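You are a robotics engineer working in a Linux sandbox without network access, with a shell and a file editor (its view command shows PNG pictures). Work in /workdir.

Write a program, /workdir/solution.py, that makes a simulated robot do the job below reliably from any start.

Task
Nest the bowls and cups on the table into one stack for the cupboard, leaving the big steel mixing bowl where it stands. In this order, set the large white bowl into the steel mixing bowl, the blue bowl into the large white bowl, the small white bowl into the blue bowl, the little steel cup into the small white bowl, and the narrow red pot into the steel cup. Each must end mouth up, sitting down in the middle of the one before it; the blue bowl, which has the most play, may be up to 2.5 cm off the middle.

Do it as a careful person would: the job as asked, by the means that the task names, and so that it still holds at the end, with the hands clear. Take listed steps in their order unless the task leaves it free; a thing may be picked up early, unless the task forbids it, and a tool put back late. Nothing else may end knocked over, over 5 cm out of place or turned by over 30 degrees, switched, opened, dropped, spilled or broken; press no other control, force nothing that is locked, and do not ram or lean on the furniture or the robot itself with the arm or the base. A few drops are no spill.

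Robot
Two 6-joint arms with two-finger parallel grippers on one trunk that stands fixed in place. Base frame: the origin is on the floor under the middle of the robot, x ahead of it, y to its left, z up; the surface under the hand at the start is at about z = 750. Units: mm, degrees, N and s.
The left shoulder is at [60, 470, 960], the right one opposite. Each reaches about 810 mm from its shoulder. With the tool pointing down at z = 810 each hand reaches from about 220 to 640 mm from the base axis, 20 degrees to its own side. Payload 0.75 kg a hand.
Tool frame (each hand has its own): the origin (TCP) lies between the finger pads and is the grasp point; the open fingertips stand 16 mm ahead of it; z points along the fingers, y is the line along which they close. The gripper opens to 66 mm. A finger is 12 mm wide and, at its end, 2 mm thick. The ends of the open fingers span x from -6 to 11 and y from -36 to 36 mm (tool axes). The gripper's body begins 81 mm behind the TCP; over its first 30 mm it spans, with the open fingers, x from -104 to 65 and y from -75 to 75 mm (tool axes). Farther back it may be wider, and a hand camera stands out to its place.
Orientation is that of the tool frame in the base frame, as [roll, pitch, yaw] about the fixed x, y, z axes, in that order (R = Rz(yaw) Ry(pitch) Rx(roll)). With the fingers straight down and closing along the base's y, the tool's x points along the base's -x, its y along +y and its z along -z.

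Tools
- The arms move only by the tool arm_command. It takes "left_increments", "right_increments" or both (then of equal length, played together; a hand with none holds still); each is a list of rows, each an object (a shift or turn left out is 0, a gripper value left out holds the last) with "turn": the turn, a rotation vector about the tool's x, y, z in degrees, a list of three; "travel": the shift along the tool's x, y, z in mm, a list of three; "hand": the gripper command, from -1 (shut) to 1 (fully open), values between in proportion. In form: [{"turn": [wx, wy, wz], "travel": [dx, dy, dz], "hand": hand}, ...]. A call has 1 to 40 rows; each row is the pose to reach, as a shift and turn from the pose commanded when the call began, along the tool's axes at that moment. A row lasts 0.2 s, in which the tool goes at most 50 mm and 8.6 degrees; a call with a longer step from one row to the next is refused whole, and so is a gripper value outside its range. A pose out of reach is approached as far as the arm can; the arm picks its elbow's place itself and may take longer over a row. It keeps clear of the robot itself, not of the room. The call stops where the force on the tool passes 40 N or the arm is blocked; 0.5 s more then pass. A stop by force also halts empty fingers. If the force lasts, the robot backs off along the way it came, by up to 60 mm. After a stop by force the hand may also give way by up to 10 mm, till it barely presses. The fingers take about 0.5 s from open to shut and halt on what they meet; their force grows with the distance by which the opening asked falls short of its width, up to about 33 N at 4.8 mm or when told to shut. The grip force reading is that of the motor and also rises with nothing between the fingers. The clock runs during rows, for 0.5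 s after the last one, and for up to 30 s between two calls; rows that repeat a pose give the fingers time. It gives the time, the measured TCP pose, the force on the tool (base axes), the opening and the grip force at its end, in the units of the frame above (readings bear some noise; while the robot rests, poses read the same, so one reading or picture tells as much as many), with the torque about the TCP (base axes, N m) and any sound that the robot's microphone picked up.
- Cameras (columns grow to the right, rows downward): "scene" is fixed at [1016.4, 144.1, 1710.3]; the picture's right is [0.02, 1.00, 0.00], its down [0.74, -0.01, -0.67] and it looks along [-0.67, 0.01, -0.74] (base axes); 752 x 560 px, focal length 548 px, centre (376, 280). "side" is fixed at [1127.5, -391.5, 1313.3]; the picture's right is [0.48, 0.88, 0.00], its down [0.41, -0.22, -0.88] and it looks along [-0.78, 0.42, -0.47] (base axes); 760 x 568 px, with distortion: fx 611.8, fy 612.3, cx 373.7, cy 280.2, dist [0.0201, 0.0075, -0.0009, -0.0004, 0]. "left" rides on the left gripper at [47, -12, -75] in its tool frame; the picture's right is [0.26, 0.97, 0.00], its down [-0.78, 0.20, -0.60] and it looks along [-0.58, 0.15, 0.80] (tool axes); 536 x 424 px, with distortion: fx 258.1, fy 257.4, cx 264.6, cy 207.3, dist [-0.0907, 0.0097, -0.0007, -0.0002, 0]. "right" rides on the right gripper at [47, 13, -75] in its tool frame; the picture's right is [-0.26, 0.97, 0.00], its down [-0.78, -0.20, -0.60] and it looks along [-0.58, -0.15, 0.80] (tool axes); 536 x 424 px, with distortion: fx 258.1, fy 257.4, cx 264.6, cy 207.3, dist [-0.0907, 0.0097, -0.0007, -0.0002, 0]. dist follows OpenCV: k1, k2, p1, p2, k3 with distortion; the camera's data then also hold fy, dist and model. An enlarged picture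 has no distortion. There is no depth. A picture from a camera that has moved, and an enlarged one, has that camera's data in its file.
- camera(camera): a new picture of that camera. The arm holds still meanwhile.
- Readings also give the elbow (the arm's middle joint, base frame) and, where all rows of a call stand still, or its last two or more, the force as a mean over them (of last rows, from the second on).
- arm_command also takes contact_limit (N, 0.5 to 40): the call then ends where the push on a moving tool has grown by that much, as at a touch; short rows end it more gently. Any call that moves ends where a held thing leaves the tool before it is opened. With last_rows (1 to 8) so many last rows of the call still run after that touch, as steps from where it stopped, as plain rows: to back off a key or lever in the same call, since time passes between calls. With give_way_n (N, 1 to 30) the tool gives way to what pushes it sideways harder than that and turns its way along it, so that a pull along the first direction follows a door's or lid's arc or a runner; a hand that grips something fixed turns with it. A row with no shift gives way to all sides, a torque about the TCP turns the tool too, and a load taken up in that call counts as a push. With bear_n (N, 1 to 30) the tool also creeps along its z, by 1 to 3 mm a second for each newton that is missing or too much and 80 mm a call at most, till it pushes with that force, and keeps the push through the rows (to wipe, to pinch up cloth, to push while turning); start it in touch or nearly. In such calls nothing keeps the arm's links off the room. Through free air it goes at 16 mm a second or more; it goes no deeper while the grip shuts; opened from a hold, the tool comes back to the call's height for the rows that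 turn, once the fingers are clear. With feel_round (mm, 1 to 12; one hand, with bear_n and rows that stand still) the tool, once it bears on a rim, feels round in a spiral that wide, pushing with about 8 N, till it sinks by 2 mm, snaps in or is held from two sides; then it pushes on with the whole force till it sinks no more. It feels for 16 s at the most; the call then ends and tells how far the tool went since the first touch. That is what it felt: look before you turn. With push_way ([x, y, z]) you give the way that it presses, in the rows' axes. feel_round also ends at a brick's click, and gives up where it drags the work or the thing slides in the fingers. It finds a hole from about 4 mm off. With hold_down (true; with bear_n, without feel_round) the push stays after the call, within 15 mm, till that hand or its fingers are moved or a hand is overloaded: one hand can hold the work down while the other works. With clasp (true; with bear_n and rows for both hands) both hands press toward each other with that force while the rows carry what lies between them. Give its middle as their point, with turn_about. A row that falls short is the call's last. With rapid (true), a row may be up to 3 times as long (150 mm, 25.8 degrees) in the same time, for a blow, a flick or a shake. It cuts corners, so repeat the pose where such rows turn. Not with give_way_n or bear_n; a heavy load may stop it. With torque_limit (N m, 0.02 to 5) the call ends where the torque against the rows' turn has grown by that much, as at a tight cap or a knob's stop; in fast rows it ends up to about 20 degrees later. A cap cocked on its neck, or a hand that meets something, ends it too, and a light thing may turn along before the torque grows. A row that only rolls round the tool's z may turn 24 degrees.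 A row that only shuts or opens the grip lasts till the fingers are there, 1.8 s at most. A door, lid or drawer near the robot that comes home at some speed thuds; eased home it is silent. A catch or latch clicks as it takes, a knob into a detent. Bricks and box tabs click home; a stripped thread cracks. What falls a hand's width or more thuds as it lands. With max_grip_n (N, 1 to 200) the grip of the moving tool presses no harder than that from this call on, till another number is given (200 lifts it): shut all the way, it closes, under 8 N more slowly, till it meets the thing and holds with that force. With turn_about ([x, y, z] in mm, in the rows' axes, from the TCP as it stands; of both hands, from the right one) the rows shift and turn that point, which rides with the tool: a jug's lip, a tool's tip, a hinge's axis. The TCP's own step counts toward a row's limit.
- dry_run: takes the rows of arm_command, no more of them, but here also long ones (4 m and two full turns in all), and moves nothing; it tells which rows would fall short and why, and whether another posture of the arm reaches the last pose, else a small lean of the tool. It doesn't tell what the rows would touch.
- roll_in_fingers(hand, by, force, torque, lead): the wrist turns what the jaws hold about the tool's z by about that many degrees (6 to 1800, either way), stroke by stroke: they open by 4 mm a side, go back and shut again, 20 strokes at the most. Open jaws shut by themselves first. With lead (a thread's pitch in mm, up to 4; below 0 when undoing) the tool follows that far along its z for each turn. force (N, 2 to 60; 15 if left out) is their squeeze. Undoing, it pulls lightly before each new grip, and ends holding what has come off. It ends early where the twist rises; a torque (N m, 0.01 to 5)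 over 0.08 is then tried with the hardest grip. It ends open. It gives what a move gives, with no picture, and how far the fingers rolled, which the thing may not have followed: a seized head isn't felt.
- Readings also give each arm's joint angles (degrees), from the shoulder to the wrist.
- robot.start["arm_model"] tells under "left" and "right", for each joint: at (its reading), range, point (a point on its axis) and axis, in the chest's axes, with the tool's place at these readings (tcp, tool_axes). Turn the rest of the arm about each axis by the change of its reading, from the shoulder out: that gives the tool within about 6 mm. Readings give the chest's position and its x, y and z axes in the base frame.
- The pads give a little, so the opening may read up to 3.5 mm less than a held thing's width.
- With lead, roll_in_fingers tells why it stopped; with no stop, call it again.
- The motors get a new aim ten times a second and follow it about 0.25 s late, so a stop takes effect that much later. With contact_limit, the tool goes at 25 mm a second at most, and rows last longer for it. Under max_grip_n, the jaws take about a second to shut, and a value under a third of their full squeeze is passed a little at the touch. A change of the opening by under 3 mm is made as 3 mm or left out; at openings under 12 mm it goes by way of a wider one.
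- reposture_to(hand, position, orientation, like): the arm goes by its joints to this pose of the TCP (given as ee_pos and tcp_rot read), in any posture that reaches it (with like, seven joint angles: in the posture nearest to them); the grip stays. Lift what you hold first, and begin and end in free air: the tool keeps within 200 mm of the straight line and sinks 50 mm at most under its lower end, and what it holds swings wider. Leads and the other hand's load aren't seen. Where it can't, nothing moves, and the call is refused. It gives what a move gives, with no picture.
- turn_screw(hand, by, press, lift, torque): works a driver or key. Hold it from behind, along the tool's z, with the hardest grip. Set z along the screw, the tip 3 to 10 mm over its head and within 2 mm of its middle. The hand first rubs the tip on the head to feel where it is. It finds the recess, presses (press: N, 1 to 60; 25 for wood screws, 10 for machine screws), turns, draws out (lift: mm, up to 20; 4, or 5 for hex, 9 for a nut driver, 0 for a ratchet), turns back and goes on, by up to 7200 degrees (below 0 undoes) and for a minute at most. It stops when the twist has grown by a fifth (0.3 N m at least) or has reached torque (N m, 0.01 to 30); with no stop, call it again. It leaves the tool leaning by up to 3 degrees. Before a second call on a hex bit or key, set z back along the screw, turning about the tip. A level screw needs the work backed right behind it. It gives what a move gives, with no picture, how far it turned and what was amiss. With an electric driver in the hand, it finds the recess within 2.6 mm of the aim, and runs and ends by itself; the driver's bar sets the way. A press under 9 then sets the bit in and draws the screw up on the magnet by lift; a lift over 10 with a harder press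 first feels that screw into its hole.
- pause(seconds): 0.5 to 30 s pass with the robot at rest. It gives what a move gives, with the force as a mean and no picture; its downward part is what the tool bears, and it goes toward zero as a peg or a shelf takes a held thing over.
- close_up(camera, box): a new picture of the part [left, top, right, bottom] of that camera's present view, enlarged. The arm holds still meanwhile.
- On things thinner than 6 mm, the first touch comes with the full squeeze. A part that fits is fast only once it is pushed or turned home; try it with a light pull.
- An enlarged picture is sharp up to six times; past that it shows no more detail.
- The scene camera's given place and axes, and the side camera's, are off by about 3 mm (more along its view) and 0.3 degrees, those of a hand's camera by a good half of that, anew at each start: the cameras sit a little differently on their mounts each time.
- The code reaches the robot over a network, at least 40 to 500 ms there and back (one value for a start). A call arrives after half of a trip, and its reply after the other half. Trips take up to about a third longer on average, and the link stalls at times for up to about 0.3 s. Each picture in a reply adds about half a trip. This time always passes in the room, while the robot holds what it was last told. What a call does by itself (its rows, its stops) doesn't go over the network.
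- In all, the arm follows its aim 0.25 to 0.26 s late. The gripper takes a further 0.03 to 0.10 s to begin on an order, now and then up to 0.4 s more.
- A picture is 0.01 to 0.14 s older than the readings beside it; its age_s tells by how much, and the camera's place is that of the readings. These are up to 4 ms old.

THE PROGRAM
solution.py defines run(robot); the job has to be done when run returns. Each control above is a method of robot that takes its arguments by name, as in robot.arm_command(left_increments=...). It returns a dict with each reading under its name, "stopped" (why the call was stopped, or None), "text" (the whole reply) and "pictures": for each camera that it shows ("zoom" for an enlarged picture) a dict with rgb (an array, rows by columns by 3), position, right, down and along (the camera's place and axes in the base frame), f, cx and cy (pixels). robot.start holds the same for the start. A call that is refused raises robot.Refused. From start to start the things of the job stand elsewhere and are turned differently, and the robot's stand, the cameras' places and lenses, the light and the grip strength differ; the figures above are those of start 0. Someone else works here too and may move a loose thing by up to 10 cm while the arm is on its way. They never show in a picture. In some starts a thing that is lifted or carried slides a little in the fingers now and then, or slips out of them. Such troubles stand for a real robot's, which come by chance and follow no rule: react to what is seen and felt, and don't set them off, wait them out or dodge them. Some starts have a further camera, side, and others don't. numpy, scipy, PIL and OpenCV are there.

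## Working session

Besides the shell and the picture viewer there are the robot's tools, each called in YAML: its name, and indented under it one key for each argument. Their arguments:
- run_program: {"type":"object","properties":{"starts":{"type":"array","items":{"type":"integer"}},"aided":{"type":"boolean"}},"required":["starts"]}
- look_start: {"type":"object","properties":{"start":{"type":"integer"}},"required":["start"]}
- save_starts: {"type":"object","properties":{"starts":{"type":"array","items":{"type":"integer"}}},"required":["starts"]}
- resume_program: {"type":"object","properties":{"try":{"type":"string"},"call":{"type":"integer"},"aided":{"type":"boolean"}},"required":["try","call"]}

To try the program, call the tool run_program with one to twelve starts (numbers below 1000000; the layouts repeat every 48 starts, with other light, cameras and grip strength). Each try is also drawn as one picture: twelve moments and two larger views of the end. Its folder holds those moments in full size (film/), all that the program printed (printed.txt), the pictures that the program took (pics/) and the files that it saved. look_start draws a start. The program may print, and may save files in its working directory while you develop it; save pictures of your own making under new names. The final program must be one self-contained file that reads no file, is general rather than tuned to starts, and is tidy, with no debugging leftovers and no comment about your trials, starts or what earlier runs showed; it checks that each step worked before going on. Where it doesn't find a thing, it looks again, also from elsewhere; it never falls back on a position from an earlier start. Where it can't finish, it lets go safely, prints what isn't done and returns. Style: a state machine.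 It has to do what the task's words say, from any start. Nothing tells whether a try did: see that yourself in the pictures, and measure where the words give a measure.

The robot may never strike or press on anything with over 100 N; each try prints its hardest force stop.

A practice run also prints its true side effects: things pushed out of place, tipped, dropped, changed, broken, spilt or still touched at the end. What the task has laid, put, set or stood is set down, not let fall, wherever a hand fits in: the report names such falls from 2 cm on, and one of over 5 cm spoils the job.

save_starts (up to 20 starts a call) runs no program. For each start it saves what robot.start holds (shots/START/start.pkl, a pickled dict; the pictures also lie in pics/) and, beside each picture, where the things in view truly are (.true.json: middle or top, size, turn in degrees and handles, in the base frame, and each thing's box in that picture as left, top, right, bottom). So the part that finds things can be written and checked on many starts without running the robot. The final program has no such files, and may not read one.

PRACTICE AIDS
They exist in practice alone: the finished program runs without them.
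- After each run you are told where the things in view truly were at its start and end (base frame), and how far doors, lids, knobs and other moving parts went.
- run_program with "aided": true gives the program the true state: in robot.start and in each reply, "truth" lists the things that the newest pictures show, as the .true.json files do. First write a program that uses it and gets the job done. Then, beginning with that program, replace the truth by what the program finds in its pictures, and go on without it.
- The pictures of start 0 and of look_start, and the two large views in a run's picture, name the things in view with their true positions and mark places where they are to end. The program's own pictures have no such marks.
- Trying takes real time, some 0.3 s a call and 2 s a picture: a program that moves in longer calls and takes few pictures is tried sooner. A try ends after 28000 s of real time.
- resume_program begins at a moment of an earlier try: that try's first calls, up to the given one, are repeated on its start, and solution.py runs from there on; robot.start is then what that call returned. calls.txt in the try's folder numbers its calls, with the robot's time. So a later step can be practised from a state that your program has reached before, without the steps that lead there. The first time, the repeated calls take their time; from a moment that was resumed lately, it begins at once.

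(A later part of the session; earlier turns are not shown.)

```bash
cd /workdir && for d in runs/033_*; do echo "-- $d"; grep "SEEK\|plan_drag\|!! [^l]\|DROP" $d/dbg.txt | sed 's/array//; s/SEEK //' | cut -c1-100; done
```

```text
-- runs/033_start38
!! lift: DROPPED small white bowl
!! lift: DROPPED steel cup
 stand_up (([336.3, -57.1, 787.5]), 30, 87) true [331.0, -52.0, 786.0] 87 28
 plan_dragging right [-23.6 -6.4 0. -0. 0. 30. ] 0.9s
 stand_up (([312.3, -49.1, 787.5]), 57, 87) true [306.0, -43.0, 786.0] 86 58
 stand_up (([293.6, -90.3, 787.5]), 75, 87) true [288.0, -86.0, 786.0] 86 74
 stand_up (([284.1, -123.6, 787.5]), 81, 87) true [278.0, -120.0, 786.0] 86 83
 stand_up (([278.8, -163.6, 787.5]), 81, 87) true [271.0, -160.0, 786.0] 86 81
 stand_up (([272.1, -200.8, 787.5]), 81, 87) true [264.0, -196.0, 786.0] 86 82
 plan_dragging right [0. 60. 0. 0. 0. 0.] 0.9s
 stand_up (([340.3, -315.6, 787.5]), -60, 87) true [333.0, -312.0, 786.0] 87 -57
!! seek: the steel cup is not to be found
!! seek: the right arm cannot go there
!! Not done: not in the stack: steel cup, red pot
-- runs/033_start44
!! lift: DROPPED small white bowl
!! lift: DROPPED steel cup
!! lift: DROPPED steel cup
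!! lift: DROPPED steel cup
!! seek: the steel cup is not to be found
 stand_up (([507. , 181.1, 787.5]), 18, 87) true [514.0, 173.0, 786.0] 87 17
 stand_up (([484. , 165.8, 787.5]), 24, 87) true [487.0, 166.0, 786.0] 86 23
 plan_dragging left [-25.1 -12.5 0. -0. -0. -30. ] 0.2s
 stand_up (([490.7, 165.6, 787.5]), 15, 87) true [494.0, 158.0, 786.0] 87 16
 stand_up (([464. , 160.8, 787.5]), 21, 87) true [465.0, 153.0, 786.0] 86 21
 stand_up (([430.7, 147.1, 787.5]), 27, 87) true [432.0, 141.0, 786.0] 86 27
 stand_up (([365.2, 116.6, 801.3]), 45, 41) true [366.0, 106.0, 800.0] 41 52
!! seek: the steel cup is not to be found
!! Not done: not in the stack: steel cup, red pot
-- runs/033_start46
!! lift: DROPPED small white bowl
!! lift: DROPPED steel cup
 stand_up (([246.3, 179.8, 787.5]), 111, 87) true [237.0, 174.0, 786.0] 87 109
 stand_up (([262.3, 146.5, 787.5]), 105, 87) true [253.0, 142.0, 786.0] 86 104
 choose False true [275.0, 45.0, 788.0] 0 0
!! approach: the red pot is not where it was
!! lift: DROPPED red pot
!! lift: DROPPED red pot
!! lift: DROPPED red pot
!! Done: all five are nested in the steel mixing bowl
-- runs/033_start47
!! lift: DROPPED small white bowl
!! lift: DROPPED steel cup
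!! lift: DROPPED steel cup
 stand_up (([249.7, 20.2, 787.5]), -147, 87) true [250.0, 21.0, 786.0] 87 -147
 stand_up (([329.7, 77.2, 787.5]), -144, 87) true [331.0, 78.0, 786.0] 87 -141
 plan_dragging right [-21.6 19.5 0. 0. -0. 30. ] 0.7s
 stand_up (([320.5, 108.2, 787.5]), -165, 87) true [323.0, 108.0, 786.0] 86 -163
 plan_dragging left [-30.4 30.7 0. -0. 0. 30. ] 0.7s
!! stand_up: the left arm cannot go there
!! recover: the left arm cannot go there
!! recover: the left arm cannot go there
!! recover: the left arm cannot go there
!! recover: the left arm cannot go there
!! recover: the left arm cannot go there
!! recover: the left arm cannot go there
!! recover: the left arm cannot go there
!! recover: the left arm cannot go there
!! recover: the left arm cannot go there
!! clear_hands: the left arm cannot go there
!! clear_hands: the left arm cannot go there
!! clear_hands: the left arm cannot go there
!! Not done: not in the stack: steel cup, red pot
```

```bash
cd /workdir && ls && cat build.sh && wc -l src/*.py && cat src/a_head.py
```

```text
__pycache__
build.sh
debug.py
dev.py
ed.py
exp1.py
exp10.py
exp2.py
exp3.py
exp4.py
exp5.py
exp6.py
exp7.py
exp8.py
exp9.py
kin0.py
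lib0.py
mont.py
pics
prof.py
runs
seek
shots
solution.py
src
src_v1
src_v2
src_v3
src_v4
src_v5_righting
src_v6
start0
t_afar.py
t_cal.py
t_cup.py
t_depth.py
t_end.py
t_force.py
t_held.py
t_lag.py
t_lying.py
t_plan.py
t_post.py
t_reach.py
t_right.py
t_rows.py
t_scene.py
t_seekdata.py
t_settle.py
t_slide.py
t_tau.py
t_tip.py
t_truth.py
util.py
#!/bin/bash
cd /workdir
if [ "$1" = final ]; then cat src/*.py > solution.py; else cat src/*.py debug.py $2 > solution.py; fi
python3 -m py_compile solution.py && wc -l solution.py
  187 src/a_head.py
  374 src/b_vision.py
  308 src/c_arm.py
  259 src/d_plan.py
  512 src/e_job.py
 1640 total
"""Nest five bowls and cups, in order, in the steel mixing bowl.

Every vessel is known by its rim, a circle of known size. Rims are fitted to the
edges in the pictures; the same fits tell how far a hand truly is from where its
motors say, and how a vessel sits in the fingers. A vessel is pinched by its wall,
carried over the stack, lowered under the eye of the hand's camera and let go when
it sits. A state machine (class Job) checks each step before it takes the next.
"""
from contextlib import suppress
from dataclasses import dataclass, replace
from itertools import product

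import cv2
import numpy as np
from scipy.spatial.transform import Rotation

TABLE_Z = 750.0
SHELF_EDGE_X, SHELF_TOP_Z = 180.0, 840.0    # the robot's own shelf, which bears the arms
UP = np.array([0.0, 0.0, 1.0])
HANDS = ("left", "right")


# ---------------------------------------------------------------- the vessels

@dataclass(frozen=True)
class Vessel:
    """Shape (mm) of a vessel, and how it is held and nested."""
    name: str
    colour: str
    outline: tuple    # (height, outer radius), from the foot to the rim
    lip: float        # width of the rim's top
    seat: float       # height of its foot over the foot of the vessel it sits in
    play: float       # how far off that vessel's middle it may end
    aim: float        # how exactly it is brought over that middle
    lean: float       # slope of the wall under the rim, degrees
    bite: float       # how far the fingertips reach down the wall
    weight: float     # N
    rock: float       # degrees by which it may be tipped as it is set down
    short: float = 0  # it stops this far over its seat, to keep the outer finger off the rim round it

    @property
    def height(self):
        return self.outline[-1][0]

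    @property
    def radius(self):
        return self.outline[-1][1]

    @property
    def narrow(self):
        return self.radius < 50

    def rim_height(self, tilt):
        """How high the middle of the rim is over the table when the vessel rests on it at this tilt."""
        cosine, sine = np.cos(np.radians(tilt)), np.sin(np.radians(tilt))
        return max((self.height - level) * cosine + radius * sine for level, radius in self.outline)


MIXING_BOWL = Vessel("steel mixing bowl", "steel", ((0, 52), (25, 85), (65, 111), (119, 123), (124.7, 129.6)),
                     lip=6.7, seat=0, play=0, aim=0, lean=0, bite=0, weight=0, rock=0)
LARGE_BOWL = Vessel("large white bowl", "white", ((0, 42), (10, 46), (35, 74), (65, 91), (116, 104.4)),
                    lip=4.6, seat=4, play=12, aim=2.5, lean=12, bite=35, weight=6.0, rock=7.2)
BLUE_BOWL = Vessel("blue bowl", "blue", ((0, 30), (8, 33), (22, 51), (42, 64), (71, 71.5)),
                   lip=4.3, seat=11, play=18, aim=3.5, lean=13, bite=25, weight=2.7, rock=18)
SMALL_BOWL = Vessel("small white bowl", "white", ((0, 26), (8, 29), (22, 45), (42, 56), (69, 63.7)),
                    lip=4.4, seat=11, play=9, aim=2, lean=12, bite=22, weight=2.2, rock=7.5)
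STEEL_CUP = Vessel("steel cup", "steel", ((0, 35), (75, 39.5)),
                   lip=1.9, seat=19, play=9, aim=0.9, lean=3, bite=24, weight=1.2, rock=0)
RED_POT = Vessel("red pot", "red", ((0, 30), (85, 31.8)),
                 lip=3.0, seat=5.5, play=8, aim=1.8, lean=1.5, bite=15, weight=1.5, rock=0, short=6)
STACK = (MIXING_BOWL, LARGE_BOWL, BLUE_BOWL, SMALL_BOWL, STEEL_CUP, RED_POT)


# ------------------------------------------------------------------- geometry

def unit(v):
    return v / np.maximum(np.linalg.norm(v, axis=-1, keepdims=True), 1e-9)


def turn(axis, degrees):
    """Rotation matrix about the x (0), y (1) or z (2) axis."""
    c, s = np.cos(np.radians(degrees)), np.sin(np.radians(degrees))
    return np.roll([[1, 0, 0], [0, c, -s], [0, s, c]], (axis, axis), (0, 1))


def pose(rotation, position):
    matrix = np.eye(4)
    matrix[:3, :3], matrix[:3, 3] = rotation, position
    return matrix


def shifted(frame, offset):
    return pose(frame[:3, :3], frame[:3, 3] + offset)


def apply(frame, points):
    return np.asarray(points, float) @ frame[:3, :3].T + frame[:3, 3]


def twist(motion, pivot):
    """The rigid motion [shift in mm, turn in degrees] about a pivot."""
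    rotation = Rotation.from_rotvec(motion[3:], degrees=True).as_matrix()
    return pose(rotation, pivot + motion[:3] - rotation @ pivot)


def motion_between(start, end):
    """The [shift, turn] that takes one pose to another."""
    rotation = Rotation.from_matrix(end[:3, :3] @ start[:3, :3].T)
    return np.r_[end[:3, 3] - start[:3, 3], rotation.as_rotvec(degrees=True)]


def distance_between(start, end):
    """How far apart two poses are; a degree counts as a millimetre, height and heading count half."""
    return float(np.linalg.norm(motion_between(start, end) * [1, 1, 0.5, 1, 1, 0.5]))


def angle_between(a, b):
    return float(np.degrees(np.arccos(np.clip(a @ b, -1, 1))))


@dataclass(frozen=True, eq=False)
class Rim:
    """Where a vessel is: the middle of its rim and the way its mouth faces."""
    vessel: Vessel
    centre: np.ndarray
    axis: np.ndarray

    @property
    def tilt(self):
        return angle_between(self.axis, UP)

    @property
    def foot(self):
        return self.centre - self.vessel.height * self.axis

    @property
    def middle(self):
        return (self.centre + self.foot) / 2

    @property
    def heading(self):
        return np.degrees(np.arctan2(self.axis[1], self.axis[0]))

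    @property
    def surface(self):
        return np.vstack([self.foot + level * self.axis + radius * self.spokes(24) for level, radius in self.vessel.outline])

    def moved(self, frame):
        return Rim(self.vessel, apply(frame, self.centre), frame[:3, :3] @ self.axis)

    def spokes(self, count):
        """Unit vectors from the middle to evenly spaced points of the rim."""
        first = unit(np.cross(self.axis, np.eye(3)[np.argmin(np.abs(self.axis))]))
        angles = np.arange(count)[:, None] * 2 * np.pi / count
        return np.cos(angles) * first + np.sin(angles) * np.cross(self.axis, first)

    def cylindrical(self, points):
        """Height over the foot and distance from the axis."""
        offset = points - self.foot
        height = offset @ self.axis
        return height, np.sqrt(np.maximum((offset ** 2).sum(-1) - height ** 2, 0))

    def distance(self, points, origin):
        """The least distance of the points from this vessel's wall; negative where they have crossed it from the origin."""
        levels, radii = np.transpose(self.vessel.outline)
        wall, half = np.linspace(0, levels[-1], 24), self.vessel.lip / 2
        height, distance = self.cylindrical(points)
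        gaps = np.hypot(height[:, None] - wall, distance[:, None] + half - np.interp(wall, levels, radii)).min(1)
        inside = distance + half < np.interp(height, levels, radii)
        crossed = (height < levels[-1]) & (inside != (self.cylindrical(origin)[1] < radii[-1]))
        return float(np.where(crossed, -gaps, gaps).min() - half)

    def hides(self, eye, points):
        """Which of the points lie behind this vessel's wall, seen from the eye."""
        levels, radii = np.transpose(self.vessel.outline)
        height, distance = self.cylindrical(points)
        rise = self.cylindrical(eye)[0] - height
        beside = (height > 0) & (height < levels[-1])
        inside = beside & (distance < np.interp(height, levels, radii))
        outside = (beside & ~inside) | (height <= 0)
        for level, radius in self.vessel.outline:
            share = (level - height) / np.where(np.abs(rise) < 1e-6, 1e-6, rise)
            crosses = (share > 0) & (share < 1)
            within = self.cylindrical(points + share[..., None] * (eye - points))[1] < radius
            inside, outside = inside | (crosses & within), outside | (crosses & ~within)
        return inside & outside
```

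```bash
cd /workdir && cat src/e_job.py
```

```text
# -------------------------------------------------------------------- the job

WORK_MIDDLE, WORK_SPAN = (480.0, 0.0), (310, 520)
FIXED_CAMERA_DOUBT = np.diag([4, 4, 4, 0.35, 0.35, 0.35])
MOST_TROUBLES = 12   # with one vessel
MOST_FUMBLES = 3     # with one grip
MOST_RESEATS = 4
MOST_TILT = 7.0      # degrees, of a vessel that has just been set in


class Job:
    """The state machine. Each state is a method that returns the next state."""

    def __init__(self, robot):
        self.robot = robot
        self.arms = [Arm(robot, hand) for hand in HANDS]
        self.fixed_cameras = [name for name in ("scene", "side") if name in robot.start["pictures"]]
        self.scene = View(robot.start["pictures"]["scene"])
        self.seeming_rise = 0.0    # by so much the scene camera shows the large bowl too high
        self.rims = {}             # where each vessel that is not in a hand was last seen
        self.homes = {}            # where on the table each has last stood
        self.fallen = None         # the rim of a vessel that lies on its side
        self.doubted = set()       # vessels that a hand did not find where they seemed from afar to be
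        self.level = 1             # so many vessels make up the stack
        self.troubles, self.reseats = {vessel: 0 for vessel in STACK}, 0
        self.arm, self.pinch, self.setting = self.arms[0], None, None
        self.tried = []            # the places at which a pinch has been tried, each with that pinch
        self.fumbles = 0           # troubles since the fingers last shut
        self.setting_aside = False    # the vessel in hand goes on the table instead of into the stack

    def run(self):
        state = self.prepare
        while state:
            try:
                state = state()
            except (Trouble, self.robot.Refused) as trouble:
                print(f"{state.__name__}: {trouble}")
                self.troubles[self.vessel] += 1
                self.fumbles += 1
                state = self.give_up if self.troubles[self.vessel] > MOST_TROUBLES else self.recover

    @property
    def vessel(self):
        return STACK[min(self.level, len(STACK) - 1)]

    @property
    def known(self):
        return list(self.rims.values())

    @property
    def carried(self):
        return [arm.load for arm in self.arms if arm.held]

    @property
    def seat(self):
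        return seat_in(self.rims[STACK[self.level - 1]], self.vessel)

    @property
    def arrived(self):
        """Whether the held vessel hangs over its seat."""
        return self.seat.cylindrical(self.arm.load.foot)[1] < 30

    # ---- seeing

    def align(self, view, pivot, doubt):
        """Correct the view's camera by the rims in it, and follow vessels that have been moved.

        Gives the vessels seen and the covariance of the correction.
        """
        given = view.frame
        for again in (True, False):
            view.frame = given
            motion, covariance = fit_rims(view, self.known, self.carried, pivot, doubt)
            view.frame = np.linalg.inv(twist(motion, pivot)) @ given
            marks = {rim.vessel: support(view, rim, self.known + self.carried) for rim in self.known}
            seen = [vessel for vessel, (share, borne) in marks.items() if share > 0.1 and borne > 0.6]
            missing = [vessel for vessel, (share, borne) in marks.items() if share > 0.25 and borne <= 0.6]
            if sum(marks[vessel][0] for vessel in seen) < 0.15:
                view.frame, seen = given, []
            if not (again and self.follow(view, missing, seen)):
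                break
        for vessel in seen:
            if marks[vessel][0] > 0.45 and vessel in STACK[self.level:]:
                self.rims[vessel] = refit(view, self.rims[vessel], self.known + self.carried, [1, 1, 0, 0, 0, 0])
        return seen, covariance

    def follow(self, view, missing, seen):
        """Look round for vessels that are not where they were. Tells whether any was found."""
        stack, moved = STACK[:self.level], False
        if any(vessel in seen for vessel in stack):
            missing = [vessel for vessel in missing if vessel not in stack]
        for vessel in missing:
            if vessel in stack[1:]:
                continue
            found, merit = search(view, self.rims[vessel], self.known + self.carried, (135, 135))
            if merit > 0.65:
                offset = (found.centre - self.rims[vessel].centre) * [1, 1, 0]
                for member in stack if vessel in stack else [vessel]:
                    self.rims[member] = self.rims[member].moved(pose(np.eye(3), offset))
                moved = True
        return moved

    def room_view(self, picture):
        view = View(picture)
        for arm in self.arms:
            view.mask_limb(arm.limb, 130)
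        return view

    def look_from_room(self, camera="scene"):
        view = self.room_view(self.robot.camera(camera=camera)["pictures"][camera])
        return view, self.align(view, view.eye, FIXED_CAMERA_DOUBT)[0]

    def look_closely(self, rims):
        """An enlarged picture of these rims from the scene camera."""
        rings = self.scene.project(np.vstack([rim.centre + (rim.vessel.radius + 25) * rim.spokes(24) for rim in rims]))
        middle, half = (rings.max(0) + rings.min(0)) / 2, np.maximum(np.ptp(rings, axis=0) / 2, [72, 54])
        box = np.clip([middle - half, middle + half], 0, self.scene.size).astype(int)
        return self.room_view(self.robot.close_up(camera="scene", box=box.ravel().tolist())["pictures"]["zoom"])

    def measure_stack(self, vessels):
        """Fit these rims one by one in an enlarged picture. Gives it and the vessels that it bears out."""
        view, seen = self.look_closely([self.rims[MIXING_BOWL]] + self.carried), []
        for vessel in vessels:
            rim, tilt = self.rims[vessel], 0 if vessel is MIXING_BOWL else 5 if vessel.narrow else 1.5
            rim = refit_from_afar(view, rim, self.known + self.carried, rim.foot, 7, tilt)[0]
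            if rim:
                self.rims[vessel] = rim
                seen.append(vessel)
        return view, seen

    def look(self, arm):
        """A picture from a hand: tells where the hand, what it holds and the vessels round it are."""
        view, tool = arm.view(), arm.tool
        held_seen = arm.held and self.find_held(view, arm)
        before, sensitivity = arm.pose_doubt()
        seen, after = self.align(view, tool[:3, 3], np.linalg.cholesky(before))
        if seen:
            motion = motion_between(tool, view.frame @ np.linalg.inv(arm.camera_mount))
            arm.learn(motion, after, before, sensitivity)
        return view, seen + ([arm.held.vessel] if held_seen else [])

    def find_held(self, view, arm):
        """Fit the held vessel, which may have slid and drooped in the fingers. Tells whether enough of it shows."""
        tool, held = arm.tool, arm.held
        doubt = np.kron(np.eye(2), tool[:3, :3]) * [2, 1.5, 2.5, 3, 4, 5]
        down, hinge = unit(held.axis * [-1, 0, -1]), unit(np.cross(held.axis, held.centre))
        fits = []
        for scale, slide, droop in ((1, 0, 0), (1, 0, 11), (2.5, 0, 0), (2, 10, 5), (2, 20, 10), (2, 20, 22)):
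            slid = held.moved(shifted(twist(np.r_[0, 0, 0, droop * hinge], FINGERTIPS - slide * down), slide * down))
            rim = refit(view, slid.moved(tool), [], scale * doubt, tool[:3, 3])
            fits.append((*support(view, rim, []), rim))
            if fits[-1][1] > 0.85:
                break
        share, borne, rim = max(fits, key=lambda fit: fit[0] * (fit[1] - 0.6))
        if borne > 0.6:
            arm.held = rim.moved(np.linalg.inv(tool))
        return borne > 0.6 and share > 0.3

    def watch_load(self, over_stack=False):
        """See how the held vessel hangs; where the hand's camera shows too little, from the scene camera."""
        arm, seen = self.arm, self.look(self.arm)[1]
        if self.vessel in seen and (not over_stack or any(vessel in seen for vessel in STACK[:self.level])):
            return
        view, stack = self.measure_stack(STACK[:self.level]) if over_stack else (self.look_closely(self.carried), [])
        if over_stack and not stack and not any(vessel in seen for vessel in STACK[:self.level]):
            raise Trouble("the stack is not where it was")
        pinched = arm.tool[:3, 3]
        rim, rise = refit_from_afar(view, arm.load, self.known, pinched, 10, 3)
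        if rim is None:
            if self.vessel in seen or support(view, arm.load, self.known)[0] < 0.35:
                return
            raise Trouble(f"the {self.vessel.name} does not hang as it should")
        if self.vessel is LARGE_BOWL:
            rim = view.along_sight(rim, rise - self.seeming_rise)
        # A tilt is laid to the vessel's swinging in the fingers, a shift to the arm.
        tilt = Rotation.align_vectors([rim.axis], [arm.load.axis])[0].as_rotvec(degrees=True)
        arm.held = arm.load.moved(np.linalg.inv(arm.tool) @ twist(np.r_[0, 0, 0, tilt], pinched))
        arm.errors[9:12] += rim.centre - arm.load.centre

    def search_table(self, view):
        """Add the vessels that this view shows standing on the table."""
        for vessel in (*STACK[:4], RED_POT, STEEL_CUP):
            if vessel not in self.rims and vessel not in self.doubted:
                anywhere = Rim(vessel, np.r_[WORK_MIDDLE, TABLE_Z + vessel.height], UP)
                found, merit = search(view, anywhere, self.known, WORK_SPAN)
                if merit > 0.6:
                    self.rims[vessel] = lying(vessel, found.centre, 0, 0)
                    self.homes.setdefault(vessel, self.rims[vessel])

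    # ---- moving

    def raise_hand(self, arm):
        if arm.tool[2, 3] < TRAVEL_Z - 10:
            arm.withdraw((TRAVEL_Z - arm.tool[2, 3]) * UP, pace=20)

    def raise_load(self):
        arm = self.arm
        if arm.load.foot[2] < CARRY_Z - 14:
            arm.move(arm.raised(arm.tool, (CARRY_Z - arm.load.foot[2]) * UP), pace=14)

    def park(self, arm):
        if np.abs(arm.joints - PARKED).max() > 6:
            self.raise_hand(arm)
            arm.go(PARKED, 40, OPENING)
        arm.get_in_step()

    def overlook(self, arm, joints):
        """Look down on the table from this posture, with the fingers out of the way, and park again."""
        self.raise_hand(arm)
        arm.go(joints, 40, WIDE_OPEN)
        view, seen = self.look(arm)
        self.park(arm)
        return view, seen

    def nudge(self, arm, tools, gap, clasp=False):
        """Look at the fallen vessel from the first two poses, meet it at the third, and take it along through the rest."""
        self.arm, views = arm, []
        for tool, pace in zip(tools, (40, 20)):
            arm.move(tool, pace, gap=gap)
            views.append(self.look(arm)[0])
        found, merit = search_lying(views, [self.fallen], self.known, 8)
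        tools = [shifted(tool, (found.centre - self.fallen.centre) * (merit > LYING_MERIT)) for tool in tools]
        arm.move(tools[1], pace=12, within=3)
        arm.move(tools[2], pace=8)
        arm.set_gap(0 if clasp else gap)
        for tool in tools[3:]:
            arm.move(tool, pace=6)
        arm.set_gap(gap)
        self.park(arm)

    def over_seat(self, height):
        """The tool pose that has the held vessel this far over its seat."""
        arm, seat, setting = self.arm, self.seat, self.setting
        seated = carried_to(setting.tool, arm.held, seat, rock=setting.rock)
        return arm.raised(shifted(seated, setting.short * seat.axis), height * seat.axis)

    def let_go(self):
        """Open just enough to free the wall, and draw the fingers off it."""
        arm = self.arm
        arm.take_load(None)
        arm.set_gap(max(LOOSENED, arm.gap + 7))
        away = -(arm.tool[:3, :3] @ turn(1, -self.pinch.swing))[:, 2]
        arm.withdraw((self.pinch.bite + 15) * away, pace=5)

    def clear_hands(self):
        if self.arm.held or self.arm.gap < LOOSENED + 4:
            self.let_go()
        elif self.arm.gap > OPENING + 10:
            self.arm.set_gap(WIDE_OPEN)
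        for arm in self.arms:
            self.park(arm)

    def misfit(self):
        """The lowest vessel of the stack that does not sit upright in the middle of the one under it, or None."""
        for container, vessel in zip(STACK, STACK[1:self.level]):
            rim, on_top = self.rims[vessel], vessel is STACK[self.level - 1] and vessel is not RED_POT
            off = self.rims[container].cylindrical(rim.middle)[1]
            if off > vessel.play or rim.tilt > (1 if on_top else 1.5) * MOST_TILT:
                return vessel
        return None

    # ---- the states

    def prepare(self):
        """Let each hand find out where it truly is, and take both out of the scene camera's way."""
        self.search_table(self.scene)
        for arm in self.arms:
            self.overlook(arm, OVERLOOKS[0])
        return self.survey

    def survey(self):
        """Find every vessel, from the room's cameras or else from the hands."""
        for camera in self.fixed_cameras:
            if camera == "scene" or len(self.rims) < len(STACK):
                self.search_table(self.look_from_room(camera)[0])
        if self.vessel in self.homes and self.vessel not in self.rims:
            self.rims[self.vessel] = self.seat
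            if self.measure_stack([self.vessel])[1]:
                self.level += 1
                return self.inspect
            del self.rims[self.vessel]
            return self.seek
        for joints in OVERLOOKS:
            for arm in self.arms:
                if len(self.rims) < len(STACK):
                    self.search_table(self.overlook(arm, joints)[0])
        for vessel in STACK[:self.level + 1]:
            if vessel not in self.rims:
                self.troubles[self.vessel] += MOST_TROUBLES // 2
                raise Trouble(f"the {vessel.name} is nowhere to be seen")
        return self.choose

    def seek(self):
        """Look from all sides for a vessel that has been lost, and find whether it stands or which way it lies."""
        vessel, home = self.vessel, self.homes[self.vessel]
        places = free_centres(home, self.known, (320, 320), 8) - (vessel.height - 42) * UP
        places = places[places[:, 0] > SHELF_EDGE_X + 15]
        evidence = patchiness(self.look_from_room()[0], home, places, self.known)
        evidence -= np.linalg.norm(places - home.middle, axis=1) / 500
        views = []
        for heading in (0, 120, 240, 60, 180, 300):
            plan = plan_view(self.arms, places[np.argmax(evidence)], heading, self.known)
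            if plan:
                self.arm, (tool,) = plan
                self.arm.move(tool, pace=40, gap=WIDE_OPEN)
                views.append(self.look(self.arm)[0])
                self.park(self.arm)
                evidence += patchiness(views[-1], home, places, self.known)
                found, merit = search(views[-1], lying(vessel, places[np.argmax(evidence)], 0, 0), self.known, (60, 60))
                if merit > 0.8:
                    self.rims[vessel] = found
                    return self.choose
        self.fallen = search_fallen(views, vessel, places[np.argmax(evidence)], self.known) if views else None
        if self.fallen is None:
            self.troubles[vessel] += MOST_TROUBLES // 3
            raise Trouble(f"the {vessel.name} is not to be found")
        return self.stand_up

    def stand_up(self):
        """Roll the fallen vessel back onto its foot. Where it has no room for that, take it as it leans, or drag it clear."""
        arms, rim, feet = self.arms, self.fallen, [home.foot[:2] for home in self.homes.values()]
        table = np.min(feet, axis=0) - 15, np.max(feet, axis=0) + 15
        self.troubles[self.vessel] += 1
        if self.troubles[self.vessel] > MOST_TROUBLES or self.homes[MIXING_BOWL].cylindrical(self.seat.foot)[1] > 40:
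            return self.give_up
        if plan := plan_tipping(arms, rim, self.known, table):
            self.nudge(*plan, LOOSENED)
        elif rim.tilt < 72 and plan_pinch(arms, rim, self.seat, self.known):
            self.rims[self.vessel] = rim
            return self.choose
        elif self.vessel.narrow and (plan := plan_dragging(arms, rim, self.known, table)):
            self.nudge(*plan, WIDE_OPEN, clasp=2 * self.vessel.radius < WIDE_OPEN)
        elif plan := plan_tipping(arms, rim, self.known, table, room=-25):
            self.nudge(*plan, LOOSENED)
        else:
            self.troubles[self.vessel] += MOST_TROUBLES // 3
            raise Trouble(f"no hand can stand the {self.vessel.name} up")
        return self.seek

    def choose(self):
        """Pick the hand and the pinch for the next vessel; another pinch, where one has failed twice."""
        rim = self.rims[self.vessel]
        if self.vessel is LARGE_BOWL:
            self.seeming_rise = refit_from_afar(self.look_closely([rim]), rim, self.known, rim.centre, 7, 0.3)[1]
        tried = [pinch for place, pinch in self.tried if np.linalg.norm(place - rim.centre) < 15]
        pinch = plan_pinch(self.arms, rim, self.seat, self.known, failed=tried[1:])
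        if pinch is None:
            raise Trouble(f"no hand can bring the {self.vessel.name} to the stack")
        self.arm, self.pinch = pinch.arm, pinch
        self.tried.append((rim.centre, pinch))
        return self.approach

    def approach(self):
        """Bring the open fingers astride the wall, looking again at each stage."""
        arm, pinch, vessel = self.arm, self.pinch, self.vessel
        planned = self.rims[vessel].centre
        arm.move(pinch.lookout(self.rims[vessel]), pace=40, gap=OPENING)
        for clear in (16, None, None, None, None):
            if vessel not in self.look(arm)[1]:
                del self.rims[vessel]
                self.doubted.add(vessel)
            if vessel not in self.rims or np.linalg.norm(self.rims[vessel].centre - planned) > 20:
                raise Trouble(f"the {vessel.name} is not where it was")
            goal = pinch.tool(self.rims[vessel], clear)
            miss = motion_between(arm.tool, goal)
            if np.linalg.norm(miss[:3]) < 3 and abs(miss[2]) < 1.8:
                break
            arm.move(goal, pace=12 if clear is None else 20, within=1.8 if clear is None else 4)
        if distance_between(arm.tool, goal) > 4:
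            raise Trouble(f"the fingers do not get astride the wall of the {vessel.name}")
        return self.grip

    def grip(self):
        """Shut the fingers; the opening that is left tells that the wall is between them."""
        arm, rim = self.arm, self.rims.pop(self.vessel)
        if self.rims[MIXING_BOWL].cylindrical(rim.centre)[1] > MIXING_BOWL.radius and rim.tilt < MOST_TILT:
            self.homes[self.vessel] = rim
        self.fumbles = 0
        arm.take_load(rim.moved(np.linalg.inv(arm.tool)))
        arm.set_gap(0)
        self.look(arm)
        return self.lift

    def lift(self):
        """Raise the vessel to carrying height and see how it hangs."""
        self.raise_load()
        self.watch_load()
        if self.vessel.height - self.arm.held.cylindrical(FINGERTIPS)[0] < min(self.pinch.bite / 2, 9):
            self.setting_aside = True
            raise Trouble(f"the {self.vessel.name} has slid in the fingers")
        return self.set_aside if self.setting_aside else self.carry

    def carry(self):
        """Bring the vessel over the stack, in a way that leaves the hand room to set it in."""
        arm, inside = self.arm, self.arrived and self.fumbles > 0
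        self.setting = plan_setting(arm, self.seat, self.known, 16 if inside else 176)
        if self.setting is None:
            self.setting_aside = True
            raise Trouble(f"the {self.vessel.name} cannot be set in as it is held")
        if not inside:
            self.raise_load()
            arm.move(self.over_seat(CARRY_Z - self.seat.foot[2]), pace=25)
        return self.lower

    def lower(self):
        """Go down the container's axis by stages, centring at each."""
        arm = self.arm
        self.look_from_room()
        self.look(arm)
        for height, pace, within in ((entry_height(self.vessel), 15, 3), (6, 6, self.vessel.aim)):
            for _ in range(3 if arm.load.foot[2] - self.seat.foot[2] > height - 20 else 0):
                if distance_between(self.over_seat(0), self.setting.tool) > 10:
                    raise Trouble("the stack or the load has shifted")
                arm.move(self.over_seat(height), pace, within)
                self.watch_load(over_stack=True)
                if arm.miss(self.over_seat(height)) < 1.5 * within:
                    break
        return self.release

    def release(self):
        """Set the vessel down, and let go once it is seen to have got there."""
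        arm = self.arm
        with suppress(Trouble):    # a stop does no harm here if the vessel is down
            arm.move(self.over_seat(-2.5), pace=4)
        self.look(arm)
        if arm.load.foot[2] > arm.held.moved(self.over_seat(0)).foot[2] + 8:
            raise Trouble(f"the {self.vessel.name} does not go down on its seat")
        self.rims[self.vessel] = self.seat
        self.level += 1
        self.let_go()
        return self.inspect

    def set_aside(self):
        """Bring the held vessel over a free place that a vessel has been taken from."""
        arm, vessel = self.arm, self.vessel
        places = [Rim(vessel, rim.foot + vessel.height * UP, UP) for rim in [self.homes[vessel], *self.homes.values()]
                  if rim.vessel.radius >= vessel.radius and all(
                      other.cylindrical(rim.centre)[1] > other.vessel.radius + vessel.radius for other in self.known)]
        if arm.load.tilt > 35 or self.homes[vessel].cylindrical(arm.load.centre)[1] > 30:
            settings = (plan_setting(arm, place, self.known) for place in places)
            tool = next((setting.tool for setting in settings if setting), self.pinch.tool(self.homes[vessel]))
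            self.raise_load()
            arm.move(arm.raised(tool, (CARRY_Z - TABLE_Z) * UP), pace=25)
        return self.set_down

    def set_down(self):
        """Lower the held vessel onto what is under it, and let go."""
        arm, floor = self.arm, self.seat.foot[2] if self.arrived else TABLE_Z
        for height, pace in ((25, 12), (-3, 4)):
            self.look(arm)
            arm.move(shifted(arm.tool, min(floor + height - arm.load.foot[2], 0) * UP), pace)
        self.let_go()
        return self.inspect

    def inspect(self):
        """With the hands clear, measure the stack. A vessel that does not sit right is taken up again."""
        for arm in self.arms:
            self.park(arm)
        self.look_from_room()
        top, self.setting_aside = STACK[self.level - 1], False
        if top not in self.measure_stack(STACK[:self.level])[1] and top is not MIXING_BOWL:
            if top not in self.overlook(self.arm, OVERLOOKS[1])[1]:
                del self.rims[top]
                self.level -= 1
                raise Trouble(f"the {top.name} is not in the stack")
        misfit = self.misfit()
        if misfit and self.reseats < MOST_RESEATS:
            seat = seat_in(self.rims[STACK[self.level - 2]], top)
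            if plan_pinch(self.arms, self.rims[top], seat, self.known):
                print(f"the {misfit.name} does not sit right; taking the {top.name} up again")
                self.level, self.reseats, self.setting_aside = self.level - 1, self.reseats + 1, misfit is not top
        if self.level == len(STACK):
            return self.report
        return self.choose if self.vessel in self.rims else self.survey

    def recover(self):
        """Go on with what is still in the fingers; else clear the hands and look at everything anew."""
        arm = self.arm
        arm.read(self.robot.pause(seconds=1))
        if arm.held and arm.pinching:
            if self.fumbles <= MOST_FUMBLES and not self.setting_aside:
                return self.carry if self.arrived else self.lift
            stuck = self.arrived and arm.burden(arm.tool, arm.load) > MOST_BURDEN
            return self.set_down if stuck else self.set_aside
        self.clear_hands()
        return self.inspect if MIXING_BOWL in self.rims else self.survey

    def give_up(self):
        """Set down what is held and take the hands clear."""
        steps = [self.clear_hands] * 3
        if self.arm.held and self.arm.pinching:
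            steps = ([] if self.arrived else [self.set_aside]) + [self.set_down] + steps
        for step in steps:
            try:
                step()
            except (Trouble, self.robot.Refused) as trouble:
                print(f"{step.__name__}: {trouble}")
        return self.report

    def report(self):
        left, misfit = STACK[self.level:], self.misfit()
        if left:
            print("Not done: not in the stack: " + ", ".join(vessel.name for vessel in left))
        if misfit:
            print(f"Not done: the {misfit.name} does not sit upright in the middle of the vessel under it")
        if not left and not misfit:
            print("Done: all five are nested in the steel mixing bowl")


def run(robot):
    Job(robot).run()
```

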